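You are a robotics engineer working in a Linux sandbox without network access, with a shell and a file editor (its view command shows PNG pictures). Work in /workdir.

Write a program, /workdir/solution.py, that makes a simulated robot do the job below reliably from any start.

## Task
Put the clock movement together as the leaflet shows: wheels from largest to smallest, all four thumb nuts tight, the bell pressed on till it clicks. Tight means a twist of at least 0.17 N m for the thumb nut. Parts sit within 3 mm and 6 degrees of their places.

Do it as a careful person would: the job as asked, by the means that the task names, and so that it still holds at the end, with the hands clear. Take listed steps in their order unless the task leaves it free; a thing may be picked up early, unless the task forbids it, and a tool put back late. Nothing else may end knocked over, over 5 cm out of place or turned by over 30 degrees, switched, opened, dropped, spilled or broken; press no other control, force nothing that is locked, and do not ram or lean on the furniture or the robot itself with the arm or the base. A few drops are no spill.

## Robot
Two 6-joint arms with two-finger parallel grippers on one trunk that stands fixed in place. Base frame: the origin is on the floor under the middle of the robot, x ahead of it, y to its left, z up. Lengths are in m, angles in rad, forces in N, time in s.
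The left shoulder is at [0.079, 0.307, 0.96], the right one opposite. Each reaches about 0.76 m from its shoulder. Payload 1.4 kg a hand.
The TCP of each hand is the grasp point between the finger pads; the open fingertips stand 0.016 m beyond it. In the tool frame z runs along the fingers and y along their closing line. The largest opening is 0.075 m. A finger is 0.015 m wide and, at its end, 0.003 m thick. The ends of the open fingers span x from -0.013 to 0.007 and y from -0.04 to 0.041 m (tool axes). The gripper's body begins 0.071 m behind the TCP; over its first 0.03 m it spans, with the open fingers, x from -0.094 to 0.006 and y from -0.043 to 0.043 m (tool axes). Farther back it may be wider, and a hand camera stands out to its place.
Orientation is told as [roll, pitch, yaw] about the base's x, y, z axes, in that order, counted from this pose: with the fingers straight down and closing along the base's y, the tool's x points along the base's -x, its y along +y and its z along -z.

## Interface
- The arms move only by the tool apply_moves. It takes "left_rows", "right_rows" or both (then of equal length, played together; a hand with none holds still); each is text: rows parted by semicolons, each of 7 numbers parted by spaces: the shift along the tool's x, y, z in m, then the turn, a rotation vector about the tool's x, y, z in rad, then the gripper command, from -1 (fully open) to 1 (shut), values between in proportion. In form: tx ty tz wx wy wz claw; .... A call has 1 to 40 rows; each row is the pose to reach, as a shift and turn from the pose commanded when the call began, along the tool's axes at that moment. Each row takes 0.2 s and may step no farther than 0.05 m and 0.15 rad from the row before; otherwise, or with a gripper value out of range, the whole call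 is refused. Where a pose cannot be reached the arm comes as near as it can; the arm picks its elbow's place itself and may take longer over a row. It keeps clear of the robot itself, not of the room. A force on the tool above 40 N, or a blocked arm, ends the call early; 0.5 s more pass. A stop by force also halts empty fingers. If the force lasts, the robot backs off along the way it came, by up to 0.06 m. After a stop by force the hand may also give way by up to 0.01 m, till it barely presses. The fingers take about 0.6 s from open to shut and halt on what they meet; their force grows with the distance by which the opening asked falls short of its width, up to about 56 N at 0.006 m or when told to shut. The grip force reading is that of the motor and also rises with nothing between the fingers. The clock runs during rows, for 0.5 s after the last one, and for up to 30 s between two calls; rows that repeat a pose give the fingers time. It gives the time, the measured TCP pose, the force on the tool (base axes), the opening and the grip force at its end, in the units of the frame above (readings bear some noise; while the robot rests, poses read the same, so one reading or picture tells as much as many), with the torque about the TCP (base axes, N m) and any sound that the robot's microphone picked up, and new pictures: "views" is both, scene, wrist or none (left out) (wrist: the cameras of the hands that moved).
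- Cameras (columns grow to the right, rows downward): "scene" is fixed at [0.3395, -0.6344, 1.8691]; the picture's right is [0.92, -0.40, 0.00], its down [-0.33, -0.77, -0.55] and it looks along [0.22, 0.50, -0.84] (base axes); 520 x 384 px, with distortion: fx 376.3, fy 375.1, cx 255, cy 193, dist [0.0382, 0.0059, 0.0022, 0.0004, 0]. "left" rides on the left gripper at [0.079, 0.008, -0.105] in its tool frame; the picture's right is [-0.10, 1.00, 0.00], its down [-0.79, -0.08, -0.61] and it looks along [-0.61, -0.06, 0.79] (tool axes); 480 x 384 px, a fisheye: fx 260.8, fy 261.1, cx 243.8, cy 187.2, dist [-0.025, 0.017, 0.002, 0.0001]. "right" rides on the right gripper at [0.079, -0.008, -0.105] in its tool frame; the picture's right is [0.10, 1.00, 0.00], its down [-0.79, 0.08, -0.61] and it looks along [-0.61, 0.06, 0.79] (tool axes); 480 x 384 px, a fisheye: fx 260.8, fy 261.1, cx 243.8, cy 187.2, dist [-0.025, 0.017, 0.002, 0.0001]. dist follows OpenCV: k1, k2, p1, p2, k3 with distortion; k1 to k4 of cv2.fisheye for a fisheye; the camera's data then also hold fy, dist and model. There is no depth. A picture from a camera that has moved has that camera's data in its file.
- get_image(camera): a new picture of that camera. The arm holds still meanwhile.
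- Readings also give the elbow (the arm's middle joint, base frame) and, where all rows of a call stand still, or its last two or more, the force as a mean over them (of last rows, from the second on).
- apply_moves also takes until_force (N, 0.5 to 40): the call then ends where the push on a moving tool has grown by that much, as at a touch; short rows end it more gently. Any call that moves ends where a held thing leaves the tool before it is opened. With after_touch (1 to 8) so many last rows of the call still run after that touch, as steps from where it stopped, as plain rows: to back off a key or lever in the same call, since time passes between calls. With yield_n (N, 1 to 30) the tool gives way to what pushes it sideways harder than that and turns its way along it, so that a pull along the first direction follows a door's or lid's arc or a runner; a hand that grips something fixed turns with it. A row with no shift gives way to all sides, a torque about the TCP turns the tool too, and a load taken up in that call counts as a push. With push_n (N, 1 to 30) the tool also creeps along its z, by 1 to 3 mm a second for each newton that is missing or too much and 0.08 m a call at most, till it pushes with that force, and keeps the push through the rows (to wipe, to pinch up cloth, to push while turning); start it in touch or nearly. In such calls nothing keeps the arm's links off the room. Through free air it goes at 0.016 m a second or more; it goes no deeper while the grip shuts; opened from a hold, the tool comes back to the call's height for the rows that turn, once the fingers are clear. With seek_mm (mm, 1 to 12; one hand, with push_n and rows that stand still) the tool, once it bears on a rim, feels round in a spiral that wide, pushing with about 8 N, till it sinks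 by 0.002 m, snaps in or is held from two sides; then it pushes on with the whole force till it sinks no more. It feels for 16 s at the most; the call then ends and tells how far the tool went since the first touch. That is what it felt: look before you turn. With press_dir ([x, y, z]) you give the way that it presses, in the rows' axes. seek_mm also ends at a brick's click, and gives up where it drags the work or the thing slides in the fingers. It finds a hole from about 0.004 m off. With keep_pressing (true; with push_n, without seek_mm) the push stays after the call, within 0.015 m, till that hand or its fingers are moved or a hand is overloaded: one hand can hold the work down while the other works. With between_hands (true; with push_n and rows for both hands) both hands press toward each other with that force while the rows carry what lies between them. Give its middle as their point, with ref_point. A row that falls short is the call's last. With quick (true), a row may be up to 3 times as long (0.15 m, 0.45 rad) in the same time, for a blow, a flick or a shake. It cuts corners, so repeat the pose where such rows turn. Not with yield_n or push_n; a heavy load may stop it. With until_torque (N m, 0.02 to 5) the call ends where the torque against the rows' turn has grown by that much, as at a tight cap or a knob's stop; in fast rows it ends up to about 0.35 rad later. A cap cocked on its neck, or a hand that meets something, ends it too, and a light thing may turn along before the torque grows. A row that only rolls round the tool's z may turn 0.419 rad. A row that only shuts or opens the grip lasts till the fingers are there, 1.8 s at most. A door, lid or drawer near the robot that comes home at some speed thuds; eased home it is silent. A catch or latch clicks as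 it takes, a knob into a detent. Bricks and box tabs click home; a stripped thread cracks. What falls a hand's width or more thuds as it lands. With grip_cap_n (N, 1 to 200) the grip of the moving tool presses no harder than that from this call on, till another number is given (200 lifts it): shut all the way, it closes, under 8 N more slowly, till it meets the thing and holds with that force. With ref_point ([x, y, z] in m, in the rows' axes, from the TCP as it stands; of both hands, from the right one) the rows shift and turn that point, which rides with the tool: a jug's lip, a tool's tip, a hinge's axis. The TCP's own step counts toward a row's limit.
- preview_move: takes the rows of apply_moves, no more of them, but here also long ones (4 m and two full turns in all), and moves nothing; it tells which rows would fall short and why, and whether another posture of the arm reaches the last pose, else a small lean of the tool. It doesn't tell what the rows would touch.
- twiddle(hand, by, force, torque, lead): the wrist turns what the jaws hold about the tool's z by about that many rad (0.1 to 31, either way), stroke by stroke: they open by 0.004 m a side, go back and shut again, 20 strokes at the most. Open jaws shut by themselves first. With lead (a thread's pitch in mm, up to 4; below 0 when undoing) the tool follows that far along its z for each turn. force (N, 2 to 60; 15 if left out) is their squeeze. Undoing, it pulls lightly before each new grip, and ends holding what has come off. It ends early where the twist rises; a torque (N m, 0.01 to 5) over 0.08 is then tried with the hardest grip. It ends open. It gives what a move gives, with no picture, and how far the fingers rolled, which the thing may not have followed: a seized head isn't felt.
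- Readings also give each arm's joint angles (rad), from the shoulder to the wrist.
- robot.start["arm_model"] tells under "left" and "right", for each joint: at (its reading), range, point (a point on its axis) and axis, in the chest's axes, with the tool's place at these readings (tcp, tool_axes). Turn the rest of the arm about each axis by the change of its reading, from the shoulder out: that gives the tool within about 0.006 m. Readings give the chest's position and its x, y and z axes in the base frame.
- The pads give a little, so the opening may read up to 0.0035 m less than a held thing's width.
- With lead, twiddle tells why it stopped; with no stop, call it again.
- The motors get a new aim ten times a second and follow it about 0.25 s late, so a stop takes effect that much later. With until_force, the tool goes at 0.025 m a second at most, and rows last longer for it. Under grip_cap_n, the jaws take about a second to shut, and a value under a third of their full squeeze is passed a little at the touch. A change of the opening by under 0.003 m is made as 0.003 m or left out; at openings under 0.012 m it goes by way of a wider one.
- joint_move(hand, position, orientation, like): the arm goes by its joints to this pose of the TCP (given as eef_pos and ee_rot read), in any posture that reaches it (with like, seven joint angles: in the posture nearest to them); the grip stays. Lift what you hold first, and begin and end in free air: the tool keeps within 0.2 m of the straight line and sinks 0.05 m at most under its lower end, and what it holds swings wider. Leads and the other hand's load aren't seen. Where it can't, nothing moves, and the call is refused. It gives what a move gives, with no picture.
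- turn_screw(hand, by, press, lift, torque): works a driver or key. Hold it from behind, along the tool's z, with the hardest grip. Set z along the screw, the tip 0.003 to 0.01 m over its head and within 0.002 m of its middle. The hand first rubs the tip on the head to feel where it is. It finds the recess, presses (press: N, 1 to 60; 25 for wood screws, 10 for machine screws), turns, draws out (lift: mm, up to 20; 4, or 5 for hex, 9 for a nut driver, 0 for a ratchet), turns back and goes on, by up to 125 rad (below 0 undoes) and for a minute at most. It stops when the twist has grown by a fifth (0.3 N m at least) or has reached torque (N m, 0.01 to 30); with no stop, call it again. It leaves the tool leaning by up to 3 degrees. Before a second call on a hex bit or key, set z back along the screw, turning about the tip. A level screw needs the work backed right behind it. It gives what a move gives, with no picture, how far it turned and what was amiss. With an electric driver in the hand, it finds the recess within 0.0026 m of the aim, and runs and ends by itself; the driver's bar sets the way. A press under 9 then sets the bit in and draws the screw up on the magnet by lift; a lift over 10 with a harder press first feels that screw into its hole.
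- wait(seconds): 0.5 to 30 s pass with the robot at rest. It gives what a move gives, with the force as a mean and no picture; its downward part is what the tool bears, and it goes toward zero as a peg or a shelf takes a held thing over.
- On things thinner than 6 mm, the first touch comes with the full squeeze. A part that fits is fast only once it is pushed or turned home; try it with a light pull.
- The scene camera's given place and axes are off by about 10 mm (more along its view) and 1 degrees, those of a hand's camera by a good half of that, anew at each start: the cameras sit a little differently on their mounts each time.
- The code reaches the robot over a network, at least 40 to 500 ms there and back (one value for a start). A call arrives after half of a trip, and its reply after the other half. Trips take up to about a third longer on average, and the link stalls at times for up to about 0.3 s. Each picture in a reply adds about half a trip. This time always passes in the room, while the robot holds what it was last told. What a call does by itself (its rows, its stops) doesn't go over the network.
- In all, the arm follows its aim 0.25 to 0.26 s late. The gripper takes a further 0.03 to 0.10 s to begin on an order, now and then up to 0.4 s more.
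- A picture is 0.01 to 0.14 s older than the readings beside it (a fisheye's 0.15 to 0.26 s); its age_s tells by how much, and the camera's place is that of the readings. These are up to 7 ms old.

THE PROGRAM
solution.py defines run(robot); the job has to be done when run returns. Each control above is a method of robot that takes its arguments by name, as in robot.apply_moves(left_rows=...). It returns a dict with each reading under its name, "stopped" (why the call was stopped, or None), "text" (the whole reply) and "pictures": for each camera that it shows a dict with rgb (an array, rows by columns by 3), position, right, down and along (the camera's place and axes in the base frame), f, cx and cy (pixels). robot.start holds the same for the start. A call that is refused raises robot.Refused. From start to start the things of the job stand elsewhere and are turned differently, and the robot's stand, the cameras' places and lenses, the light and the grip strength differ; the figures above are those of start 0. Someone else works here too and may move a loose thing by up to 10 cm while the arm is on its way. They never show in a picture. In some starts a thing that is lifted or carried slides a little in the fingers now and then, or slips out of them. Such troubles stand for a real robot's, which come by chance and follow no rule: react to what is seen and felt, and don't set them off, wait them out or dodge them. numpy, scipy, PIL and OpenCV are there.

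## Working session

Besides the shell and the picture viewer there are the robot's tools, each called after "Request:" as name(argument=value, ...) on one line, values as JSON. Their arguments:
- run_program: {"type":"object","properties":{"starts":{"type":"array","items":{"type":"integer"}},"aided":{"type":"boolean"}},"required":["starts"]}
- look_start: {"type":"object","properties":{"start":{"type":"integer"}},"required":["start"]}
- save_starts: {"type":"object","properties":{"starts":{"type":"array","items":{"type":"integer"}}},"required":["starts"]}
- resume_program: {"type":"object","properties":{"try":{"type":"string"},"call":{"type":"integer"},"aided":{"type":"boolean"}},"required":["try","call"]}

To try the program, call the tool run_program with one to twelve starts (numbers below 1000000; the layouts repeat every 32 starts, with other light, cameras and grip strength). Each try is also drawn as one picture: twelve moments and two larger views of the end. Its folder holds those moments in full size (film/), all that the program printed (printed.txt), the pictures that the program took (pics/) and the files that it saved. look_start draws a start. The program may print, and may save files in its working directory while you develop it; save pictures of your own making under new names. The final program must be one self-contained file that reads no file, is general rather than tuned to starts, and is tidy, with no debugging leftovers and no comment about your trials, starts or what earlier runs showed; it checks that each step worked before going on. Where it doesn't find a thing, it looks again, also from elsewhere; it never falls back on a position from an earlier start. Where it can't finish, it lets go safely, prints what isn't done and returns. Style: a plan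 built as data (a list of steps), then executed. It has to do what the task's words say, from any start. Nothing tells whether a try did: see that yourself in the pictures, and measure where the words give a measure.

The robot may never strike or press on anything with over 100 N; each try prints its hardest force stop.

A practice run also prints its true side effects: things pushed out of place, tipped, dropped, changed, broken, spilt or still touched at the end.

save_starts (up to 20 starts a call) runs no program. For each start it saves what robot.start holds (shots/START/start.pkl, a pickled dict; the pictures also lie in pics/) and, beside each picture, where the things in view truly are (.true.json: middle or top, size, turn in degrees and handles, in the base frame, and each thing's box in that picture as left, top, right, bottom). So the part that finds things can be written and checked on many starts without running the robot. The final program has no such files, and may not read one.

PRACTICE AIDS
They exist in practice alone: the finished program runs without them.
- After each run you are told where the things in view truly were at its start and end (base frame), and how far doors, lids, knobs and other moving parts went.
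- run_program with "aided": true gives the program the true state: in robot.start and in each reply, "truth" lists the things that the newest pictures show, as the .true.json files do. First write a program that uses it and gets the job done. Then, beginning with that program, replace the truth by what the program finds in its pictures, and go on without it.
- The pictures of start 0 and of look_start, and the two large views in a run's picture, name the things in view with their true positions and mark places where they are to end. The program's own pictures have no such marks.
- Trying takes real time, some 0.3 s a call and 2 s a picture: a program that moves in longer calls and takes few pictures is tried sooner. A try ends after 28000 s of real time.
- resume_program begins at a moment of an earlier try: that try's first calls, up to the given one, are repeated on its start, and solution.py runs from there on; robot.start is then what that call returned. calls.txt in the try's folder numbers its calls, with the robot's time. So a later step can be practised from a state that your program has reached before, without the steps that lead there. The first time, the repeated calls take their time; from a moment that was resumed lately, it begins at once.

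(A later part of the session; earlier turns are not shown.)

```bash
cd /workdir; cat src/65_stance.py src/70_handle.py src/72_right.py
```

```text
# ---------------------------------------------------------------- choosing how to take a thing

@dataclass(eq=False)
class Fitting:
    """A thing, its seat on the back plate, and how far the pin that it goes over stands above that seat."""
    thing: Thing
    seat: np.ndarray
    top: float

    @property
    def care(self):
        """How much an upright hand matters: a short thing in a tilted hand is hard to judge."""
        return 2.5 if self.thing.shape is NUT else 1.0


@dataclass
class Stance:
    """The hand's tilt, and its headings where it takes a thing and where it gives it up."""
    cost: float = math.inf
    arm: Arm = None
    tilt: float = 0.0
    take: float = 0.0
    give: float = 0.0


TILTS = np.arange(8, 51, 3) * DEG
TURNS = np.arange(-90, 91, 10) * DEG
WIDER_TO_TAKE, WIDER_TO_LEAVE = 0.02, 0.009
RELAY_COST = 3.0
BENCH_DEPTH = 0.35


def tilt_cost(tilt):
    return 0.15 * tilt / DEG + 0.02 * np.maximum(0, tilt / DEG - 25) ** 2


def cheapest(stances):
    return min([Stance(), *stances], key=lambda stance: stance.cost)


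class Chooser(Bench):
    def awkwardness(self, arm, thing, place, heading, tilt, wider, rise):
        """How crowded and how twisted a pinch of the thing at this place is; infinite where it can't be done."""
        tool = pinching(place + UP * thing.pinch, heading, tilt)
        if min(arm.room(tool), arm.room(shifted(tool, UP * rise))) < 0.07:
            return math.inf
        gap = self.clearance(arm, tool, thing.width + wider, [thing]) / MM
        return math.inf if gap < 1 else max(0, 7 - gap) + 1.5 * abs(wrapped(heading - arm.heading_to(place)))

    def giving(self, arm, thing, goal, top, tilt, headings=None):
        headings = arm.heading_to(goal[:3, 3]) + TURNS if headings is None else headings
        return min((self.awkwardness(arm, thing, goal[:3, 3], heading, tilt, WIDER_TO_LEAVE, top + 0.016), heading)
                   for heading in headings)

    def stance(self, arm, thing, start, goal, top, care=1.0):
        """The best way for this arm to carry the thing from one pose to another; the hand's tilt can't change on the way."""
        found = []
        for tilt in TILTS:
            if tilt_cost(tilt) * care > cheapest(found).cost:
                break
            takes = sorted((self.awkwardness(arm, thing, start[:3, 3], heading, tilt, WIDER_TO_TAKE, 0.036), heading)
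                           for heading in arm.heading_to(start[:3, 3]) + TURNS)
            for cost, take in takes[:1] if thing.shape.round else takes:
                if cost < math.inf:
                    bearing, turn = arm.heading_to(goal[:3, 3]), yaw_of(goal) - yaw_of(start)
                    headings = None if thing.shape.round else [bearing + wrapped(take + turn - bearing, math.pi)]
                    more, give = self.giving(arm, thing, goal, top, tilt, headings)
                    found.append(Stance(cost + more + tilt_cost(tilt) * care, arm, tilt, take, give))
        return cheapest(found)

    def free_room(self, points, but, overhang=0.0):
        """How far these spots on the bench lie from the things, from the chest's knobs and from the bench's front edge."""
        depth = -carried(inverse(self.chest.pose), points)[..., 0]
        gaps = [BENCH_DEPTH + overhang - depth, depth + overhang - Drawers.KNOB_LENGTH * MM]
        for thing in self.things:
            if thing.known and thing.bearer is None and thing not in (self.chest, *but):
                local = carried(inverse(upright(*thing.place, yaw_of(thing.pose))), points)
                gaps += [solid.beside(local) for solid in thing.shape.solids]
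        return np.min(gaps, 0)

    def free_poses(self, thing, shape=None):
        """Poses in which the thing can be stood on the bench, each with the room round it."""
        shape = shape or thing.shape
        ys = [other.place[1] for other in self.things if other.known and other is not self.chest]
        yaws = [0.0] if shape.round else np.arange(0, 180, 22.5) * DEG
        poses = [upright(x, y, BENCH, yaw) for x in self.chest.place[0] - np.arange(0.1, BENCH_DEPTH, 0.015)
                 for y in np.arange(min(ys), max(ys), 0.015) for yaw in yaws]
        gaps = self.free_room(np.array([carried(at, shape.points[::3]) for at in poses]), [thing]).min(1)
        return [(at, gap) for at, gap in zip(poses, gaps) if gap > 0.014]

    def relay(self, thing, goal, top, care):
        """The best way over a stop on the bench, where the thing is taken anew with another tilt or by the other hand."""
        best, free = (math.inf, None, None), self.free_poses(thing)
        for first in self.arms:
            for second in self.arms:
                def promise(option):
                    place = option[0][:3, 3]
                    return (max(first.distance_to(place), first.distance_to(thing.place))
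                            + 2 * max(second.distance_to(place), second.distance_to(goal[:3, 3]) - 0.03) - min(option[1], 0.04))

                for stop, _ in sorted(free, key=promise)[:9:2]:
                    there = self.stance(first, thing, thing.pose, stop, 0, 0.25)
                    if there.cost + RELAY_COST < best[0]:
                        cost = there.cost + RELAY_COST + self.stance(second, thing, stop, goal, top, care).cost
                        best = min(best, (cost, there, stop), key=lambda option: option[0])
        return best


# ---------------------------------------------------------------- picking up, and putting over a pin

FEELING_ROUND = np.array([(0, 0), (0, 0), (-1.8, 0), (1.8, 0), (0, 1.5), (0, -1.5), (-3.5, 0), (3.5, 0)]) * MM
FEELING_CLOSELY = np.array([(0, 0), (0, 0), (0, 0), (-1.1, 0), (1.1, 0), (0, 1.1), (0, -1.1), (0, 0), (-2, 0), (2, 0)]) * MM
SOUNDING = np.array([0, 4]) * MM


class Handler(Chooser):
    def look(self, arm, target=None, doubt=None, anew=False):
        """Updates what is known from a picture of this hand: the large things first, for they tell best how the hand stands."""
        look = self.glance(arm)
        for thing in sorted(self.things, key=lambda thing: (thing.shape.small, thing is not target, -look.shown(thing))):
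            if thing is arm.held:
                look.see_held(thing, anew)
            elif thing is target and doubt is not None:
                look.see(thing, doubt)
            elif thing is not self.chest and not isinstance(thing.bearer, Arm):
                look.see(thing, None if thing.shape.small or thing.bearer else thing.doubt(6, 0.1, 0.1, 3))
        return look

    def watch(self, arm, thing, within):
        """Looks, and makes sure that the thing is still there, within so many mm."""
        for doubt in within, 2 * within:
            look = self.look(arm, thing, thing.doubt(doubt, 0.2, 0.1, doubt / 2))
            if look.saw(thing) or thing not in look.fits or thing.fast and look.saw(self.plate):
                return
            arm.pause(1, True)
        if look.fits[thing].score > thing.shape.needs - 0.12:
            return
        self.missed.append(thing)
        raise Trouble(f'the {thing.name} is not where it was')

    def study(self, arm):
        """Views of the back plate from three sides tell how this arm's readings are off."""
        for turn in () if arm.studied else (0.6, -0.6, 0):
            if self.view(arm, self.plate.place + UP * 0.04, TRAVEL + 0.02, turn):
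                self.look(arm, self.plate)
        arm.studied = True

    def approach(self, arm, thing, tool):
        """Goes to the travelling height over the pose, and looks whether it is safe to go down."""
        aims = self.route(arm, arm.raised(tool, TRAVEL))
        arm.move(aims + aims[-1:] * 2, True)
        self.watch(arm, thing, 6)

    def straddle(self, arm, thing, spot, heading, tilt, heights):
        """Brings the open fingertips down round a spot of the thing."""
        self.approach(arm, thing, pinching(carried(thing.pose, spot) + UP * heights[0], heading, tilt))
        for up in heights:
            arm.settle(arm.line(pinching(carried(thing.pose, spot) + UP * up, heading, tilt)))
            self.watch(arm, thing, 3)
        self.centre(arm, thing, spot, heading, tilt)

    def centre(self, arm, thing, spot, heading, tilt, aims=None):
        """Brings the fingertips closely round the spot, first by these aims if any are given."""
        miss = np.ones(3)
        for _ in range(5):
            if np.linalg.norm(miss) > 7 * MM:
                arm.settle(aims or arm.line(pinching(carried(thing.pose, spot), heading, tilt)))
            else:
                arm.creep(carried(thing.pose, spot))
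            self.watch(arm, thing, 2)
            aims, miss = None, arm.pinch - carried(thing.pose, spot)
            if np.linalg.norm(miss[:2]) < (2.3 if thing.fast else 1.6) * MM and abs(miss[2]) < 2 * MM:
                return
        if np.linalg.norm(miss) > 4 * MM:
            raise Trouble(f'the fingers did not get round the {thing.name}')

    @staticmethod
    def take_over(arm, thing):
        """From now on the hand bears the thing, which the pads have squared up between them."""
        local = inverse(arm.pose) @ thing.pose
        axis = unit(local[:3, 2] * [1, 0, 1])
        across = unit(local[:3, 0] - axis * (local[:3, 0] @ axis))
        foot = carried(local, UP * thing.pinch) * [1, 0, 1] - axis * thing.pinch
        thing.put(arm, pose(foot, np.c_[across, np.cross(axis, across), axis]), thing.doubt(0.5, 0.5, 0.7, 1))
        arm.held, thing.dropped = thing, False

    def pick(self, thing, stance):
        arm = stance.arm
        self.study(arm)
        arm.set_opening(thing.width + WIDER_TO_TAKE)
        self.straddle(arm, thing, UP * thing.pinch, stance.take, stance.tilt, (0.035, 0.016 - thing.pinch / 4))
        arm.shut(True)
        if abs(arm.opening + 0.0015 - thing.width) > (thing.width / 2 if thing.fallen else 0.003):
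            raise Trouble(f'the fingers did not close on the {thing.name} as they should')
        self.take_over(arm, thing)
        self.look(arm, anew=True)
        arm.lift(0.036)
        arm.lift(0.014, True)
        self.check_hold(arm)
        self.look(arm, anew=True)

    @staticmethod
    def check_hold(arm):
        if arm.opening < arm.held.width / 2:
            raise Trouble(f'the {arm.held.name} has slipped out of the fingers')

    @staticmethod
    def holding(arm, goal, heading):
        """The tool pose that has the held thing at the goal: upright, or leaning a little to spare the arm a full stretch."""
        local = arm.held.local.value
        tool = hand_pose((0, 0, 0), heading, math.atan2(-local[0, 2], -local[2, 2]))
        tool = pose(axes=spin(np.cross((tool @ local)[:3, 2], UP))) @ tool
        if not arm.held.shape.round:
            tool = upright(0, 0, 0, wrapped(yaw_of(goal) - yaw_of(tool @ local), math.pi)) @ tool
        for lean in range(4):
            leaning = pose(axes=spin(-tool[:3, 1] * lean * DEG)) @ tool
            placed = shifted(leaning, goal[:3, 3] - (leaning @ local)[:3, 3])
            if arm.joints_at(placed)[2] > 0.6:
                break
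        return placed

    @staticmethod
    def nodded(arm, joints, level):
        """The joint angles after a nod that takes the held thing's foot to this level."""
        for _ in range(3):
            foot = (arm.pose_at(joints) @ arm.held.local.value)[:3, 3]
            joints = joints + np.eye(6)[1] * (foot[2] - level) / (arm.distance_to(foot) - LINKS[0, 0])
        return joints

    def miss(self, arm, joints, goal):
        """By how much a nod from these joint angles would miss the goal: along x and y, and by the turn at the corners."""
        at = arm.pose_at(self.nodded(arm, joints, goal[2, 3])) @ arm.held.local.value
        turn = 0 if arm.held.shape.round else wrapped(yaw_of(at) - yaw_of(goal), math.pi)
        return np.r_[at[:2, 3] - goal[:2, 3], turn * np.hypot(*STUDS[0]) * MM]

    def hover(self, arm, goal, heading, height):
        return arm.pose_at(self.nodded(arm, arm.joints_at(self.holding(arm, goal, heading)), goal[2, 3] + height))

    def take_aim(self, arm, goal, heading):
        """Holds the thing over a goal (a function, as each picture tells more of it) so that a nod will take it there."""
        for _ in range(4):
            arm.settle(arm.line(self.hover(arm, goal(), heading, 0.01)))
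            self.watch(arm, self.plate, 3)
            if np.linalg.norm(self.miss(arm, arm.joints, goal())) < 3 * MM and arm.held.place[2] > goal()[2, 3] + 4 * MM:
                break
        for _ in range(3):
            if np.linalg.norm(self.miss(arm, arm.joints, goal())) < 0.7 * MM:
                break
            for _ in range(4):
                miss = self.miss(arm, arm.joints, goal())
                if np.linalg.norm(miss) < 0.5 * MM:
                    break
                slopes = np.array([self.miss(arm, arm.joints + step, goal()) - miss for step in np.eye(6)[3:] * 1e-3]).T / 1e-3
                damping = np.diag([1e-5, 1e-5, 1e-2 if arm.held.shape.round else 1e-5])
                arm.trim(np.r_[0, 0, 0, -np.linalg.solve(slopes.T @ slopes + damping, slopes.T @ miss).clip(-0.06, 0.06)])
            self.watch(arm, self.plate, 2)

    def sink(self, arm, level, depth):
        """Nods down to a level and on, till the held thing is so deep below it or bears on something; tells whether it bears."""
        free, still = arm.force[2], 0
        arm.nod(self.nodded(arm, arm.joints, level - MM)[1] - arm.joints[1] + 0.008)
        for _ in range(10):
            height = arm.held.place[2]
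            if height < level - depth or still >= 3 or arm.force[2] - free > 6:
                break
            arm.nod(0.006)
            still = still + 1 if arm.held.place[2] > height - 0.7 * MM else 0
        return arm.held.place[2] >= level - depth

    def off_seat(self, fitting):
        """Where the thing's foot is, counted from its seat."""
        return carried(inverse(self.plate.pose @ fitting.seat), fitting.thing.place)

    def bear_at(self, arm, fitting, height):
        """The held thing bears at this height over its seat. That tells what pictures tell least: how far from the camera it is."""
        thing = fitting.thing
        sight = unit(thing.place - arm.camera[:3, 3])
        way = 17 * sight * sight[2] + UP
        wrong = np.clip(height - self.off_seat(fitting)[2], -3.5 * MM, 3.5 * MM)
        thing.local.value = shifted(thing.local.value, arm.pose[:3, :3].T @ way * wrong / way[2])

    def put_over(self, arm, fitting, heading):
        """Gets the held thing's hole over the top of its pin; where it bears on the pin, tries a little to the side.
        A nut is first made to bear beside its hole."""
        def goal():
            return shifted(self.plate.pose @ fitting.seat, spin(UP * heading) @ [*aside, fitting.top] - drift)

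        shape, depth = fitting.thing.shape, min(fitting.top - 0.5 * MM, 8 * MM)
        aside, drift = np.zeros(2), np.zeros(3)
        self.approach(arm, self.plate, self.hover(arm, goal(), heading, 0.018))
        self.check_hold(arm)
        arm.settle(arm.line(self.hover(arm, goal(), heading, 0.018)))
        self.watch(arm, self.plate, 3)
        for aside in [SOUNDING] * (shape is NUT) + list(FEELING_ROUND if shape.round else FEELING_CLOSELY):
            self.take_aim(arm, goal, heading)
            above = arm.aim - np.eye(6)[1] * 0.015
            bears = self.sink(arm, goal()[2, 3], depth + 2 * MM * (aside is SOUNDING))
            self.look(arm, self.plate)
            self.check_hold(arm)
            off = self.off_seat(fitting)
            if off[2] < fitting.top - 0.62 * depth and np.linalg.norm(off[:2]) < 5 * MM and aside is not SOUNDING:
                return
            if bears and shape.round:
                self.bear_at(arm, fitting, fitting.top)
            elif bears:
                drift = (0.5 * (drift + arm.held.place - goal()[:3, 3]) * [1, 1, 0]).clip(-2.5 * MM, 2.5 * MM)
            arm.move(arm.sweep(arm.aim, above))
        raise Trouble(f'the {fitting.thing.name} did not go over its pin')

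    def lower(self, arm, fitting, heading):
        """Slides the held thing down its pin."""
        for beyond in 0.004, 0.008, 0.012, 0.016:
            aims = arm.line(self.holding(arm, shifted(self.plate.pose @ fitting.seat, -UP * beyond), heading), 0.004)
            arm.move(aims + (arm.tremor(aims[-1], arm.WRIST_TREMOR, 6) if beyond > 0.01 else aims[-1:]))
            if self.off_seat(fitting)[2] < 1.5 * MM:
                break
        self.look(arm, self.plate)
        self.check_hold(arm)
        if self.off_seat(fitting)[2] > max(6 * MM, fitting.top / 2):
            raise Trouble(f'the {fitting.thing.name} is stuck on its pin')
        if fitting.thing.shape is NUT:
            self.bear_at(arm, fitting, 0)
            if np.linalg.norm(self.off_seat(fitting)[:2]) > 5 * MM:
                raise Trouble('the thumb nut is beside its stud')

    def hand_over(self, arm, seat):
        """From now on the back plate bears the held thing."""
        thing, arm.held = arm.held, None
        turn = 0 if thing.shape.round else round((yaw_of(thing.pose) - yaw_of(self.plate.pose)) / math.pi) * math.pi
        thing.put(self.plate, seat @ upright(0, 0, 0, turn), thing.doubt(0.4, 0.7, 0.5, 0.5))
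        self.belief.loosen(self.plate.local, spread(0.5, 0, 0, 0.3))

    @staticmethod
    def withdraw(arm, opening):
        arm.relax()
        arm.open(opening)
        arm.sag = np.zeros(6)
        arm.lift(0.055, True)

    def set_down(self, arm, goal, heading):
        thing = arm.held
        arm.move(self.route(arm, arm.raised(self.hover(arm, goal, heading, 0.02), TRAVEL)))
        for height in 0.025, 0.01:
            arm.settle(arm.line(self.hover(arm, goal, heading, height)))
            self.look(arm)
        self.sink(arm, BENCH, 0.015)
        self.check_hold(arm)
        if thing.place[2] > BENCH + 0.015:
            raise Trouble(f'the {thing.name} did not come down on the bench')
        arm.held = None
        thing.put(None, upright(*thing.place[:2], BENCH, yaw_of(thing.pose)), thing.doubt(2, 0.3, 0.1, 2))
        self.withdraw(arm, thing.width + WIDER_TO_LEAVE)
        self.look(arm, thing, thing.doubt(4, 0.1, 0.1, 3))

    def put_away(self, arm):
        """Stands the held thing on the nearest free spot of the bench."""
        thing, local = arm.held, arm.held.local.value
        for goal, _ in sorted(self.free_poses(thing), key=lambda option: np.linalg.norm(option[0][:2, 3] - thing.place[:2]) - 2 * min(option[1], 0.04))[:200]:
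            cost, heading = self.giving(arm, thing, goal, 0, math.atan2(-local[0, 2], -local[2, 2]), self.headings_for(arm, goal))
            if cost < math.inf:
                return self.set_down(arm, goal, heading)
        raise Trouble(f'there is no free spot for the {thing.name}')

    def headings_for(self, arm, goal):
        """The headings at which the hand may hold its load at the goal; None for all."""
        if arm.held.shape.round:
            return None
        bearing = arm.heading_to(goal[:3, 3])
        return [bearing + wrapped(arm.heading + yaw_of(goal) - yaw_of(arm.held.pose) - bearing, math.pi)]

    def fetch(self, fitting):
        """Gets the thing into a hand that can take it to its seat; gives that arm and its heading there."""
        thing, goal = fitting.thing, self.plate.pose @ fitting.seat
        if isinstance(thing.bearer, Arm):
            arm, local = thing.bearer, thing.local.value
            cost, heading = self.giving(arm, thing, goal, fitting.top, math.atan2(-local[0, 2], -local[2, 2]), self.headings_for(arm, goal))
            if cost < math.inf:
                return arm, heading
            self.put_away(arm)

        def direct():
            return cheapest(self.stance(arm, thing, thing.pose, goal, fitting.top, fitting.care) for arm in self.arms)

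        stance = direct()
        if stance.cost > 2 * RELAY_COST:
            cost, there, stop = self.relay(thing, goal, fitting.top, fitting.care)
            if cost < stance.cost:
                self.pick(thing, there)
                self.set_down(there.arm, stop, there.give)
                stance = direct()
        if stance.arm is None:
            self.missed.append(thing)
            raise Trouble(f'no hand can take the {thing.name} to its place')
        self.pick(thing, stance)
        return stance.arm, stance.give




# ---------------------------------------------------------------- standing up a part that has fallen

LEANS = np.arange(-40, 46, 5) * DEG
ACROSS = np.array([90, -90, 65, -65, 0]) * DEG
SKEWS = np.array([0, 15, -15, 35, -35, 60, -60, 90]) * DEG


class Righter(Handler):
    def ways_to_take(self, arm, thing):
        """Grips of a fallen part, each as cost, heading and lean. The best ones lie square across its axis."""
        bearing = arm.heading_to(thing.place)
        if thing.shape.tilt > 3:
            headings = [(0, bearing + turn) for turn in ACROSS]
        else:
            headings = [(abs(skew) / DEG, bearing + wrapped(yaw_of(thing.pose) + skew + half - bearing))
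                        for skew in SKEWS for half in (0, math.pi)]
        for skew, heading in headings:
            for lean in LEANS:
                cost = self.awkwardness(arm, thing, thing.place, heading, lean, WIDER_TO_TAKE, 0.036)
                if cost < math.inf:
                    yield 4 * cost + 2 * skew + 0.5 * tilt_cost(abs(lean)), heading, lean

    def ways_to_give(self, arm, thing, free):
        """For each lean the best open spot, and a heading at which the part lies handy for a further turn."""
        stops = sorted(free, key=lambda option: max(0.4, arm.distance_to(option[0][:3, 3])) - 2 * min(option[1], 0.07))[:40:4]
        for lean in LEANS:
            cost, k, heading = min(((self.awkwardness(arm, thing, stop[:3, 3], heading, lean, WIDER_TO_LEAVE, 0.036)
                                     + 8 * (turn == 0) + 0.3 * k, k, heading)
                                    for k, (stop, _) in enumerate(stops) for turn in ACROSS
                                    for heading in [arm.heading_to(stop[:3, 3]) + turn]), default=(math.inf, 0, 0))
            if cost < math.inf:
                yield cost + 0.5 * tilt_cost(abs(lean)), heading, lean, stops[k][0][:3, 3]

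    def roll_over(self, thing):
        """Takes a fallen part, turns it toward upright by as much as the hand can lean, and sets it down."""
        plans, free = [], self.free_poses(thing, thing.standing)
        for arm in self.arms:
            takes = list(self.ways_to_take(arm, thing))
            for more, give, end, stop in self.ways_to_give(arm, thing, free) if takes else ():
                for cost, take, start in takes:
                    axis = spin((0, start - end, 0)) @ spin(-UP * take) @ (thing.pose @ thing.shape.lie)[:3, 2]
                    axis = -axis if thing.standing is PILLAR and axis[2] < 0 else axis
                    left = math.atan2(np.hypot(*axis[:2]), axis[2])
                    plans.append((Stance(cost + more + left / DEG, arm, start, take, give), end, axis, left, stop))
        if not plans:
            raise Trouble(f'no hand can take the fallen {thing.name}')
        stance, end, axis, left, stop = min(plans, key=lambda plan: plan[0].cost)
        self.pick(thing, stance)
        spot, yaw = carried(thing.local.value, UP * thing.shape.spot), math.atan2(axis[1], axis[0])
        thing.shape = Fallen(TURNED[thing.standing], left)
        axes = hand_pose((0, 0, 0), -yaw, end)[:3, :3].T
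        thing.put(stance.arm, pose(spot, axes) @ pose(-UP * thing.shape.spot), thing.doubt(0.5, 0.5, 2, 0.5))
        self.set_down(stance.arm, upright(*stop, stance.give + yaw), stance.give)

    def stand_up(self, thing):
        """Sees to it that the thing's place is known and that it stands upright."""
        for _ in range(6):
            if not thing.known:
                self.look_for(thing)
            if not thing.fallen:
                return
            if isinstance(thing.bearer, Arm):
                self.put_away(thing.bearer)
            else:
                self.roll_over(thing)
            thing.lose()
        raise Trouble(f'the {thing.name} could not be stood up')
```

```bash
cd /workdir; cat src/75_slide.py src/78_assemble.py src/80_plan.py; cat dev/xdev.py
```

```text
# ---------------------------------------------------------------- sliding the back plate within reach

STRIDE = 0.014
STUD_PINCH, STUD_OPENING = 0.046, 0.022
GYRATION = 0.055
BASE = oblong(84, 62, 0, ANY)[0].points[::2] * MM


def laid_out(states, points):
    """Where these points of the back plate lie for each state (x, y, yaw), as complex numbers."""
    return (states[:, 0] + 1j * states[:, 1])[:, None] + np.exp(1j * states[:, 2:]) * (np.asarray(points)[:, :2] @ [1, 1j])


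def trailed(states, spot, pull):
    """The states after a pull at a spot, about which the plate is free to swing."""
    lever = spot - (states[:, 0] + 1j * states[:, 1])
    turn = (lever.conj() * pull).imag / (GYRATION ** 2 + abs(lever) ** 2)
    middle = spot + pull - lever * np.exp(1j * turn)
    return np.c_[middle.real, middle.imag, states[:, 2] + turn]


def reach_cost(distance):
    """About what the tilt costs that a hand needs at this distance from its shoulder."""
    return tilt_cost(np.interp(distance, (0.49, 0.545, 0.585, 0.62, 0.65, 0.9), (8, 20, 30, 40, 50, 150)) * DEG)


class Slider(Righter):
    def plate_state(self):
        return np.array([[*self.plate.place[:2], yaw_of(self.plate.pose)]])

    def strain(self, states, fittings):
        """How hard the work would be with the back plate in each of these states."""
        seats, total = laid_out(states, [fitting.seat[:3, 3] for fitting in fittings]), 0
        for fitting, seat in zip(fittings, seats.T):
            turned, ways = fitting.thing.shape is NUT, []
            cramped = reach_cost(0.72 - 2 * (self.chest.place[0] - seat.real))
            for arm in self.arms:
                there = np.maximum(cramped, reach_cost(abs(seat - complex(*SHOULDER[arm.side][:2])) + 0.02 * turned))
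                ways.append(there * (1 + turned) + (reach_cost(arm.distance_to(fitting.thing.place)) - there).clip(0, 1.5 * RELAY_COST))
            total = total + np.minimum(*ways)
            if fitting.thing.shape in (NUT, BELL):
                gap = abs(laid_out(states, BASE) - complex(*fitting.thing.place[:2])).min(1)
                total = total + 400 * (0.036 - gap).clip(0)
        return total

    def plan_slide(self, fittings, price):
        """A beam search over short pulls at the studs, behind which the plate trails. The price is that of starting at each stud.
        Gives the first pulls, as long as they are at one stud: that stud and the spots to which it goes."""
        corner = np.array([self.chest.place[0] - 0.5, -0.7, 0])
        grid = np.dstack([*np.meshgrid(np.arange(200), np.arange(460), indexing='ij'), np.zeros((200, 460))]) * 0.003 + corner
        room, studs = self.free_room(grid, [self.plate], 0.01), np.array(STUDS) * MM

        def gaps(states):
            cells = (laid_out(states, BASE) - complex(*corner[:2])) / 0.003
            return room[cells.real.round().astype(int).clip(0, 199), cells.imag.round().astype(int).clip(0, 459)].min(1)

        states = self.plate_state()
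        best, margin = (self.strain(states, fittings)[0], ()), min(0.002, gaps(states)[0] - 0.003)
        costs, paths = np.zeros(1), [()]
        for _ in range(22):
            parent, stud, veer = (part.ravel() for part in np.meshgrid(range(len(states)), range(4), np.linspace(-1.2, 1.2, 7)))
            spot = laid_out(states, studs)[parent, stud]
            lever = spot - laid_out(states, [(0, 0)])[parent, 0]
            pull = STRIDE * lever / abs(lever) * np.exp(1j * veer)
            last = np.array([path[-1][0] if path else -1 for path in paths])[parent]
            states = trailed(states[parent], spot, pull)
            gap = gaps(states)
            costs = costs[parent] + 0.12 + 150 * (0.009 - gap).clip(0) + np.where(last < 0, np.array(price)[stud], 2.0 * (last != stud))
            within = np.min([abs(spot + pull - complex(*place[:2])) for place in SHOULDER.values()], 0) < 0.615
            totals = np.where(within & (gap >= margin), costs + self.strain(states, fittings), math.inf)
            order = np.argsort(totals)[:np.isfinite(totals).sum()]
            cells = np.c_[states / [0.008, 0.008, 0.12], stud][order].round()
            keep = order[np.sort(np.unique(cells, axis=0, return_index=True)[1])][:600]
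            if not len(keep):
                break
            paths = [paths[parent[k]] + ((stud[k], spot[k] + pull[k]),) for k in keep]
            states, costs = states[keep], costs[keep]
            best = min(best, (totals[keep[0]], paths[0]), key=lambda option: option[0])
        self.debug = best  #DEV
        leg = list(takewhile(lambda pull: pull[0] == best[1][0][0], best[1]))
        return (leg[0][0], [np.array([spot.real, spot.imag, BENCH + STUD_PINCH]) for _, spot in leg]) if leg else (None, [])

    def stud_spot(self, stud):
        return np.array([*np.array(STUDS[stud]) * MM, STUD_PINCH])

    def can_pull(self, arm, tool):
        return arm.room(tool) > 0.05 and self.clearance(arm, tool, STUD_OPENING, [self.plate]) > 0.002

    def stud_stance(self, stud, spots=()):
        """How to pinch a stud low down, so that the plate doesn't tip, and so that it can be pulled to the most of these spots."""
        spot, found = carried(self.plate.pose, self.stud_spot(stud)), []
        for arm in self.arms:
            for tilt in TILTS[3:]:
                for heading in arm.heading_to(spot) + TURNS[5:-5]:
                    tool = pinching(spot, heading, tilt)
                    if min(arm.room(tool), arm.room(shifted(tool, UP * 0.045))) > 0.07:
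                        gap = self.clearance(arm, tool, STUD_OPENING) / MM
                        if gap > 3:
                            reached = sum(1 for _ in takewhile(lambda to: self.can_pull(arm, pinching(to, heading, tilt)), spots))
                            cost = (tilt_cost(tilt) + max(0, 7 - gap) + 1.5 * abs(heading - arm.heading_to(spot))
                                    + 30 * (1 / (1 + reached) - 1 / (1 + len(spots))))
                            found.append(Stance(cost, arm, tilt, heading))
        return cheapest(found)

    def pull(self, stance, stud, spots):
        """Pulls the pinched stud from spot to spot, the aim leading by as much as the arm trails. Tells whether it got through."""
        arm = stance.arm
        for spot in spots:
            start = arm.pinch
            for part in 0.5, 1:
                tool = pinching(start + (spot - start) * [part, part, 1], stance.take, stance.tilt)
                if not self.can_pull(arm, tool):
                    return False
                arm.move(arm.through([tool], 0.004) + [arm.aim_at(tool)], part == 1)
                arm.sag = arm.sag + 0.6 * (arm.aim - arm.joints - arm.sag)
            was = complex(*carried(self.plate.pose, self.stud_spot(stud))[:2])
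            x, y, yaw = trailed(self.plate_state(), was, complex(*(arm.pinch - start)[:2]))[0]
            self.plate.put(None, upright(x, y, BENCH, yaw), spread(2, 0.3, 0.1, 2))
            self.watch(arm, self.plate, 6)
        return True

    def slide_plate(self, fittings):
        """Pulls the back plate by its studs to where the hands work best, if that is worth the while."""
        useless = []
        for price in 6, 2, 2, 2, 3, 3, 4, 5, 6:
            prices = [math.inf if stud in useless else price + 0.2 * self.stud_stance(stud).cost for stud in range(4)]
            stud, spots = self.plan_slide(fittings, prices)
            if not spots:
                return
            stance, start = self.stud_stance(stud, spots[:8]), carried(self.plate.pose, self.stud_spot(stud))
            arm = stance.arm
            self.study(arm)
            arm.set_opening(STUD_OPENING)
            self.straddle(arm, self.plate, self.stud_spot(stud), stance.take, stance.tilt, (0.05, 0.025))
            arm.shut()
            if not 0.002 < arm.opening < 0.009:
                raise Trouble('the fingers missed the stud')
            for _ in range(12):
                chosen, spots = self.plan_slide(fittings, [2.5 * (other != stud) for other in range(4)])
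                if chosen != stud or not self.pull(stance, stud, spots[:3]):
                    break
            arm.sag = np.zeros(6)
            self.withdraw(arm, STUD_OPENING)
            self.watch(arm, self.plate, 4)
            self.left.studied = self.right.studied = False
            useless = useless + [stud] if np.linalg.norm(carried(self.plate.pose, self.stud_spot(stud)) - start) < STRIDE / 2 else []


# ---------------------------------------------------------------- the steps of the job

PITCH = 1.0 * MM
MOST_TURNS = 9
TIGHT = 0.27
HARDEST_PRESS = 34


def longest_run(flags):
    """The first and the last index of the longest run of true flags."""
    runs = [[k for k, _ in run] for flag, run in groupby(enumerate(flags), lambda pair: pair[1]) if flag]
    run = max(runs, key=len, default=[0])
    return run[0], run[-1]


class Assembler(Slider):
    def far_ones_first(self, *groups):
        """Gives the first fittings of each group the far studs, to which parts on the near ones would bar the way, and the far parts."""
        def far(place):
            return -min(arm.distance_to(place) for arm in self.arms)

        for group in groups:
            things = sorted((fitting.thing for fitting in group), key=lambda thing: far(thing.place))
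            seats = sorted((fitting.seat for fitting in group), key=lambda seat: -(self.plate.pose @ seat)[0, 3])
            for fitting, thing, seat in zip(group, things, seats):
                fitting.thing, fitting.seat = thing, seat

    def seated(self, fitting):
        off = self.off_seat(fitting)
        return fitting.thing.fast or fitting.thing.bearer is self.plate and np.linalg.norm(off[:2]) < 5 * MM and off[2] < 4.5 * MM

    def mount(self, fitting):
        """Puts a thing over its pin and lets it down on its seat."""
        thing = fitting.thing
        if self.seated(fitting):
            return
        self.stand_up(thing)
        thing.pins[self.plate] = fitting.seat
        arm, heading = self.fetch(fitting)
        arm.sounds.clear()
        self.put_over(arm, fitting, heading)
        self.lower(arm, fitting, heading)
        self.hand_over(arm, fitting.seat)
        self.withdraw(arm, thing.width + WIDER_TO_LEAVE)
        if not self.look(arm, thing, thing.doubt(1, 5, 1, 1)).saw(thing) and thing.shape is NUT:
            self.watch(arm, thing, 2)
        if not self.seated(fitting):
            raise Trouble(f'the {thing.name} does not sit on its seat')

    def close_movement(self, fitting):
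        """Mounts the front plate. From then on the plates and all between them are looked for as one thing."""
        self.mount(fitting)
        self.plate.shape = MOVEMENT
        self.things[:] = [thing for thing in self.things if thing not in (self.front, *self.wheels, *self.pillars)]

    def turning_stance(self, nut):
        """The tilt and the headings between which a hand can turn the nut, clockwise from take to give."""
        found = []
        for arm in self.arms:
            headings = arm.heading_to(nut.place) + TURNS[2:-2]
            for tilt in TILTS:
                first, last = longest_run([self.awkwardness(arm, nut, nut.place, heading, tilt, WIDER_TO_LEAVE, 0.02) < math.inf
                                           for heading in headings])
                if last > first + 1:
                    found.append(Stance(tilt_cost(tilt) + 60 / (last - first), arm, tilt, headings[last], headings[first]))
        if not found:
            raise Trouble('no hand can turn the thumb nut')
        return cheapest(found)

    @staticmethod
    def round_nut(stance, nut, heading, up=0.0):
        return pinching(nut.place + UP * (nut.pinch + up), heading, stance.tilt)

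    def arc(self, stance, nut, first, last, up=0.0):
        headings = np.linspace(first, last, int(abs(last - first) / 0.11) + 2)[1:]
        return stance.arm.through([self.round_nut(stance, nut, heading, up) for heading in headings])

    def take_nut(self, stance, nut, heading=None):
        """Grips the nut for a stroke: from above, or swinging back with open fingers from this heading."""
        arm = stance.arm
        if heading is None:
            arm.set_opening(nut.width + 0.014)
            self.straddle(arm, nut, UP * nut.pinch, stance.take, stance.tilt, (0.018,))
        else:
            arm.set_opening(nut.width + 0.012)
            back = [arm.aim] * 4 + self.arc(stance, nut, heading, stance.take, 0.002)[:-1] + [arm.aim_at(self.round_nut(stance, nut, stance.take))]
            self.centre(arm, nut, UP * nut.pinch, stance.take, stance.tilt, back)
        arm.shut()
        if abs(arm.opening + 0.0025 - nut.width) > 0.003:
            raise Trouble('the fingers did not close on the thumb nut as they should')

    def follow_nut(self, nut, angle):
        """Lowers the nut in the mind by what a turn should have done."""
        fall = min(angle / (2 * math.pi) * PITCH, max(0, nut.local.value[2, 3] - FRONT_TOP * MM))
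        nut.local.value, nut.screwed = shifted(nut.local.value, -UP * fall), nut.screwed + angle
        self.belief.loosen(nut.local, nut.doubt(0.05, 0.2, 0.01, 0))
        self.belief.loosen(self.plate.local, spread(0.2, 0, 0, 0.1))

    def leave_nut(self, arm, nut):
        arm.open(nut.width + 0.012)
        arm.lift(0.035)
        arm.sync()

    def run_down(self, stance, nut, most, idle):
        """Turns in quick strokes till the twist rises; notes the twist of the idle ones, and gives the angle turned."""
        arm, turned, heading = stance.arm, 0, None
        while turned < most:
            self.take_nut(stance, nut, heading)
            start = arm.heading
            free = arm.send(self.arc(stance, nut, stance.take, stance.give), until_torque=0.15)
            turned += wrapped(start - arm.heading)
            self.follow_nut(nut, wrapped(start - arm.heading))
            if not free:
                break
            idle.append(arm.twist)
            heading = stance.give
        self.leave_nut(arm, nut)
        return turned

    def tighten(self, stance, nut, idle):
        """Turns in small steps. The nut is tight when a fresh grip comes up to the twist again with next to no turn."""
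        arm, heading, firm = stance.arm, None, False
        for _ in range(6):
            self.take_nut(stance, nut, heading)
            start, twists = arm.heading, [0]
            for heading in np.arange(stance.take, stance.give, -0.05)[1:]:
                if not arm.send(arm.through([self.round_nut(stance, nut, heading)]) * 2):
                    break
                twists.append(arm.twist - idle)
                if min(twists[-2:]) > TIGHT - 0.04 and twists[-1] > TIGHT or np.median(twists[-9:]) < 0.04 < start - arm.heading - 0.5:
                    break
            turned = wrapped(start - arm.heading)
            self.follow_nut(nut, turned)
            was_firm, firm = firm, max(twists[-2:]) > TIGHT - 0.04
            if was_firm and firm and turned < 0.35:
                self.leave_nut(arm, nut)
                return True
            if np.median(twists[-9:]) < 0.04 and not firm:
                break
            if not arm.synced:
                self.leave_nut(arm, nut)
                heading = None
        self.leave_nut(arm, nut)
        return False

    def screw_down(self, fitting):
        nut = fitting.thing
        self.mount(fitting)
        stance, left, idle = self.turning_stance(nut), MOST_TURNS * 2 * math.pi, []
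        self.study(stance.arm)
        while left > 0:
            left -= self.run_down(stance, nut, left, idle) + 1
            if self.tighten(stance, nut, float(np.clip(np.median(idle), 0, 0.2)) if idle else 0.08):
                self.watch(stance.arm, nut, 2)
                if nut.screwed < 8 * math.pi and nut.local.value[2, 3] > (FRONT_TOP + 2.5) * MM:
                    raise Trouble('the thumb nut jams above the front plate')
                return
        raise Trouble('the thumb nut does not get tight')

    def press_home(self, fitting):
        """Presses the bell down by its knob, harder and harder, till it clicks."""
        def clicked():
            return any(word in sound for arm in self.arms for sound in arm.sounds for word in ('snap', 'click'))

        bell = fitting.thing
        self.mount(fitting)
        if clicked():
            return
        stance = cheapest(self.stance(arm, bell, bell.pose, bell.pose, 0.01) for arm in self.arms)
        if stance.arm is None:
            raise Trouble('no hand can press the bell')
        arm = stance.arm
        arm.set_opening(bell.width + WIDER_TO_TAKE)
        self.straddle(arm, bell, UP * bell.pinch, stance.take, stance.tilt, (0.02,))
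        arm.shut()
        rest = arm.joints + arm.sag
        for force in range(4, HARDEST_PRESS + 1, 2):
            aims = arm.sweep(arm.aim, rest + arm.bias(-UP * force), 0.01)
            if not arm.send(aims + aims[-1:]) or clicked():
                break
        self.withdraw(arm, bell.width + WIDER_TO_TAKE)
        if not clicked():
            raise Trouble('the bell has not clicked')

    def recover(self):
        """After trouble: frees the hands, takes them up, and looks for what was dropped or missed."""
        for arm in self.arms:
            if arm.held and arm.opening < arm.held.width / 2:
                self.missed.append(arm.held)
                arm.held.lose()
                arm.held = None
            if not arm.parked:
                arm.aim, arm.sag = (arm.aim, np.zeros(6)) if arm.synced else (arm.joints, np.zeros(6))
                arm.send(arm.sweep(arm.aim, arm.joints, 0.01))
                if not arm.held:
                    arm.set_opening(max(arm.opening + 0.006 * (arm.claw > 0.9), 0.02))
                    arm.send([arm.aim] * 3)
                arm.send(arm.line(arm.raised(arm.pose, TRAVEL), 0.01))
                arm.sync()
        while self.missed:
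            self.look_for(self.missed[-1])
            self.missed.pop()

    def stand_clear(self):
        for arm in self.arms:
            if arm.held:
                self.put_away(arm)
            if not arm.parked:
                self.park(arm)


# ---------------------------------------------------------------- the plan

ATTEMPTS = 6


@dataclass
class Step:
    words: str
    action: object
    details: tuple = ()


def fitting(thing, at, seat, top):
    return Fitting(thing, pose(np.array([*at, seat]) * MM), (top - seat) * MM)


def make_plan(job):
    wheels = [fitting(wheel, at, PLATE_TOP, PIN_TOP) for wheel, at in zip(job.wheels, PINS)]
    pillars = [fitting(pillar, at, PLATE_TOP, STUD_TOP) for pillar, at in zip(job.pillars, STUDS)]
    front = fitting(job.front, (0, 0), FRONT_SEAT, STUD_TOP + 0.5)
    nuts = [fitting(nut, at, THREAD_START, STUD_TOP) for nut, at in zip(job.nuts, STUDS)]
    bell = fitting(job.bell, (0, 0), BELL_SEAT, BELL_SEAT + 10)
    return [
        Step('find the parts', job.survey),
        Step('bring the back plate within reach', job.slide_plate, ([*wheels, *pillars, front, *nuts, bell],)),
        Step('share out the pillars and the nuts', job.far_ones_first, (pillars, nuts)),
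        *(Step(f'put the {wheel.thing.name} on its pin', job.mount, (wheel,)) for wheel in wheels),
        *(Step(f'put pillar {k} on its stud', job.mount, (pillar,)) for k, pillar in enumerate(pillars, 1)),
        Step('put the front plate on', job.close_movement, (front,)),
        *(Step(f'screw thumb nut {k} tight', job.screw_down, (nut,)) for k, nut in enumerate(nuts, 1)),
        Step('press the bell on', job.press_home, (bell,)),
        Step('take the hands clear', job.stand_clear),
    ]


def attempt(job, step, tries, troubled=False):
    """Does a step; after trouble it puts things in order and tries again. Tells whether the step worked."""
    for _ in range(tries):
        try:
            if troubled:
                job.recover()
            step.action(*step.details)
            return True
        except (Trouble, job.robot.Refused) as trouble:
            print(f'Trouble with "{step.words}": {trouble}')
            troubled = True
    return False


def run(robot):
    job = Assembler(robot)
    plan = make_plan(job)
    for done, step in enumerate(plan):
        if not attempt(job, step, ATTEMPTS):
            job.missed.clear()
            attempt(job, plan[-1], 3, True)
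            print('Not done: ' + '; '.join(step.words for step in plan[done:-1]))
            return
    print('The clock movement is put together.')
import pickle,time,traceback
np.set_printoptions(precision=1,suppress=True,linewidth=220)
LOGF=open('log.txt','w');G={}
def say(*a): print(*a,file=LOGF,flush=True)
NM={'back plate':'clock back plate','front plate':'clock front plate','bell':'copper bell','pillar':'blued pillar','board':'green baize board'}
class Log:
    def __init__(s,robot):
        s.r=robot;s.start=robot.start;s.Refused=robot.Refused;s.log=[('start',{},s.slim(robot.start))];s.T=robot.start.get('truth',[]);s.looks=[];s.states=[];s.t=0;s.P=None
    def slim(s,o):
        o=dict(o);o.pop('text',None)
        if o.get('pictures'): o['pictures']={k:{a:b for a,b in v.items() if a!='rgb'} for k,v in o['pictures'].items()}
        return o
    def __getattr__(s,n):
        f=getattr(s.r,n)
        def g(**k):
            out=f(**k);s.log.append((n,k,s.slim(out)));s.t=out.get('time',s.t)
            if out.get('pictures'): s.T=out.get('truth',[])
            for t in s.T:
                if t['name']=='clock back plate': s.P=t
            if out.get('stopped') or out.get('heard'): say('  !!',len(s.log)-1,n,out.get('stopped'),out.get('heard'))
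            return out
        return g
    def save(s): pickle.dump(s.log,open('log.pkl','wb'));pickle.dump((s.looks,s.states),open('looks.pkl','wb'))
def N(): return len(G['r'].log)-1
def true(th):
    L=[t for t in G['r'].T if t['name']==NM.get(th.name,th.name) and 'centre' in t]
    return min(L,key=lambda t:np.linalg.norm(th.place+UP*.01-t['centre'])) if L else None
def tr(th):
    t=true(th);P=G['r'].P
    if not t or not P or 'foot_top_z' not in t: return ''
    rel=spin(-UP*P['yaw']*DEG)@(np.array([*t['centre'][:2],t['foot_top_z'][0]])-[*P['centre'][:2],BENCH])/MM
    return 'true %s tilt %s yaw %s est %s'%(rel.round(),t['tilt'],t['yaw'],carried(inverse(G['job'].plate.pose),th.place)/MM)
def short(t): return (t.name[0]+t.name.split()[-1][0]+t.name[6:7]).strip()
def hook(cls,name,before=None,after=None):
    raw=cls.__dict__[name];f=raw.__func__ if isinstance(raw,staticmethod) else raw
    def g(*a,**k):
        if before: before(*a,**k)
        out=f(*a,**k)
        if after: after(out,*a,**k)
        return out
    setattr(cls,name,staticmethod(g) if isinstance(raw,staticmethod) else g)
def S(s): return '%s t%.0f take%.0f give%.0f c%.1f'%(s.arm.side,s.tilt/DEG,s.take/DEG,s.give/DEG,s.cost)
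def looked(lk,job,arm,*a,**k):
    say('    look',N(),arm.side[0],' '.join('%s:%.0f%s'%(short(t),f.score*100,'' if f.good else '-') for t,f in lk.fits.items()),'play',step_between(np.eye(4),arm.play.value)[:3]/MM,tr(arm.held) if arm.held else '')
    G['r'].looks.append(dict(n=N(),side=arm.side,mount=arm.mount.value,opening=arm.opening,camera=arm.camera,tool=arm.pose,held=job.things.index(arm.held) if arm.held else None,offsets=arm.offsets.value,closed=job.plate.shape is MOVEMENT,
        things=[(t.name,t.pose,t.known,(lk.fits[t].score,lk.fits[t].pose) if t in lk.fits else None) for t in job.things],tilts=[getattr(t.shape,'tilt',None) for t in job.things]))
hook(Handler,'look',after=looked)
hook(Handler,'pick',lambda j,th,s:say('  PICK',N(),th.name,S(s),th.place/MM),lambda o,j,th,s:say('  picked',N(),'open %.1f'%(s.arm.opening/MM),'pinch',carried(th.local.value,UP*th.pinch)/MM,tr(th)))
hook(Handler,'centre',after=lambda o,j,arm,th,spot,*a:say('   centre',N(),(arm.pinch-carried(th.pose,spot))/MM))
hook(Handler,'take_aim',after=lambda o,j,arm,goal,h:say('   aim',N(),j.miss(arm,arm.joints,goal())/MM))
hook(Handler,'sink',after=lambda o,j,arm,level,depth:say('   SINK',N(),'%.1f'%((arm.held.place[2]-level)/MM),'F',arm.force))
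hook(Handler,'put_over',after=lambda o,j,arm,f,h:say('  over',N(),j.off_seat(f)/MM,'seat',f.seat[:3,3]/MM,tr(f.thing)))
hook(Handler,'lower',after=lambda o,j,arm,f,h:say('  lowered',N(),j.off_seat(f)/MM,'F',arm.force,'open %.1f'%(arm.opening/MM),tr(f.thing)))
hook(Handler,'set_down',lambda j,arm,g,h:say('  SETDOWN',N(),g[:3,3]/MM))
hook(Assembler,'mount',after=lambda o,j,f:say('  MOUNTED',N(),j.off_seat(f)/MM,tr(f.thing)))
hook(Assembler,'run_down',lambda j,s,*a:say('  RUN',N(),S(s)),lambda o,j,s,nut,most,idle:say('  ran',N(),'%.2f turns'%(o/6.283),'idle',(np.array(idle)*100).round(),tr(nut)))
hook(Assembler,'follow_nut',lambda j,nut,a:say('   stroke',N(),'%.0f'%(a/DEG),'twists',(np.array(G.pop('tw',[]))*100).round(),'open',[round(x.opening/MM,1) for x in j.arms if not x.parked],tr(nut)))
hook(Assembler,'tighten',after=lambda o,j,s,nut,idle:say('  TIGHT' if o else '  loose',N(),'idle %.2f'%idle,tr(nut),G['r'].P and (G['r'].P['centre'],G['r'].P['yaw'])))
hook(Slider,'plan_slide',after=lambda o,j,f,p:say('  slideplan',N(),np.array(p),'%.0f'%j.debug[0],''.join(str(x[0]) for x in j.debug[1]),j.plate_state()[0]/[MM,MM,DEG],G['r'].P and (G['r'].P['centre'],G['r'].P['yaw'])))
hook(Slider,'pull',after=lambda o,j,s,stud,spots:say('  pulled',N(),o,S(s),(s.arm.pinch-spots[-1])/MM,'F',s.arm.force,G['r'].P and G['r'].P['tilt']))
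def tw(th):
    t=true(th);return 'true %s tilt %s'%(np.array(t['centre'])/MM,t['tilt']) if t else ''
def es(th): return 'est %s tilt %.0f yaw %.0f'%(th.place/MM,getattr(th.shape,'tilt',0)/DEG,yaw_of(th.pose)/DEG)
hook(Bench,'look_for',lambda j,th:say('  LOOKFOR',N(),th.name),lambda o,j,th:say('  FOUND',N(),es(th),tw(th)))
hook(Finder,'find_fallen',after=lambda o,j,th,looks:say('  fallen?',N(),len(looks),o,es(th)))
hook(Righter,'roll_over',lambda j,th:say('  ROLL',N(),es(th),tw(th)),lambda o,j,th:say('  rolled',N(),es(th),tw(th)))
hook(Finder,'take_stock',after=lambda o,j,looks:say('  stock',N(),' '.join('%s%s'%(short(t),(t.place[:2]/MM).round().astype(int) if t.known else '?') for t in j.things if t.bearer is None)))
_tw=Arm.twist.fget
def _twist(a): v=_tw(a);G.setdefault('tw',[]).append(v);return v
Arm.twist=property(_twist)
_bias=Arm.bias
def _b(a,f): say('   press',N(),'%.0f'%-f[2],a.force,a.pinch/MM);return _bias(a,f)
Arm.bias=_b
def print(*a,**k):
    if k: return __import__('builtins').print(*a,**k)
    say('PRINT',N(),*a);__import__('builtins').print(*a)
ARM=('claw','parked','synced','aim','sag','sag_gain','studied','joints','opening')
def snapshot(job,plan):
    allt=G['all'];ix=lambda b:None if b is None else b.side if isinstance(b,Arm) else allt.index(b)
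    return dict(n=N(),belief=job.belief.state(),things=[(ix(t.bearer),t.found) for t in allt],screwed=[t.screwed for t in allt],closed=job.plate.shape is MOVEMENT,arms=[{k:getattr(a,k) for k in ARM} for a in job.arms],fit=[(allt.index(f.thing),f.seat) for f in plan[1].details[0]])
def restore(job,plan,st):
    allt=G['all'];job.belief.restore(st['belief'])
    for t,(b,f) in zip(allt,st['things']): t.bearer=None if b is None else getattr(job,b) if isinstance(b,str) else allt[b];t.found=f
    for a,d in zip(job.arms,st['arms']): a.__dict__.update(d)
    for t,v in zip(allt,st.get('screwed',[])): t.screwed=v
    for f,(k,seat) in zip(plan[1].details[0],st['fit']): f.thing=allt[k];f.seat=seat
    if st['closed']: job.plate.shape=MOVEMENT;job.things[:]=[t for t in job.things if t not in (job.front,*job.wheels,*job.pillars)]
RESUME=None;SKIP=lambda step:False
_mp,_att,_run=make_plan,attempt,run
def make_plan(job):
    G['job']=job;G['all']=list(job.things);G['plan']=plan=_mp(job)
    if RESUME: restore(job,plan,RESUME[1]);return [s for s in plan[RESUME[0]:] if not SKIP(s)]
    return [s for s in plan if not SKIP(s)]
def attempt(job,step,*a):
    k=[id(s) for s in G['plan']].index(id(step));say('STEP',k,N(),'t%.0f'%G['r'].t,'real%.0f'%(time.time()-G['t0']),step.words);G['r'].states.append((k,snapshot(job,G['plan'])));out=_att(job,step,*a);G['r'].save();return out
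def run(robot):
    G['r']=r=Log(robot);G['t0']=time.time()
    if RESUME:
        for h in SHOULDER:
            if h not in r.start.get('pictures',{}): r.start.setdefault('pictures',{})[h]=r.get_image(camera=h)['pictures'][h]
    try: _run(r)
    except Exception: say('CRASH',traceback.format_exc());raise
    finally: r.save();say('END',N(),'t%.0f'%r.t,'real%.0f'%(time.time()-G['t0']))
```

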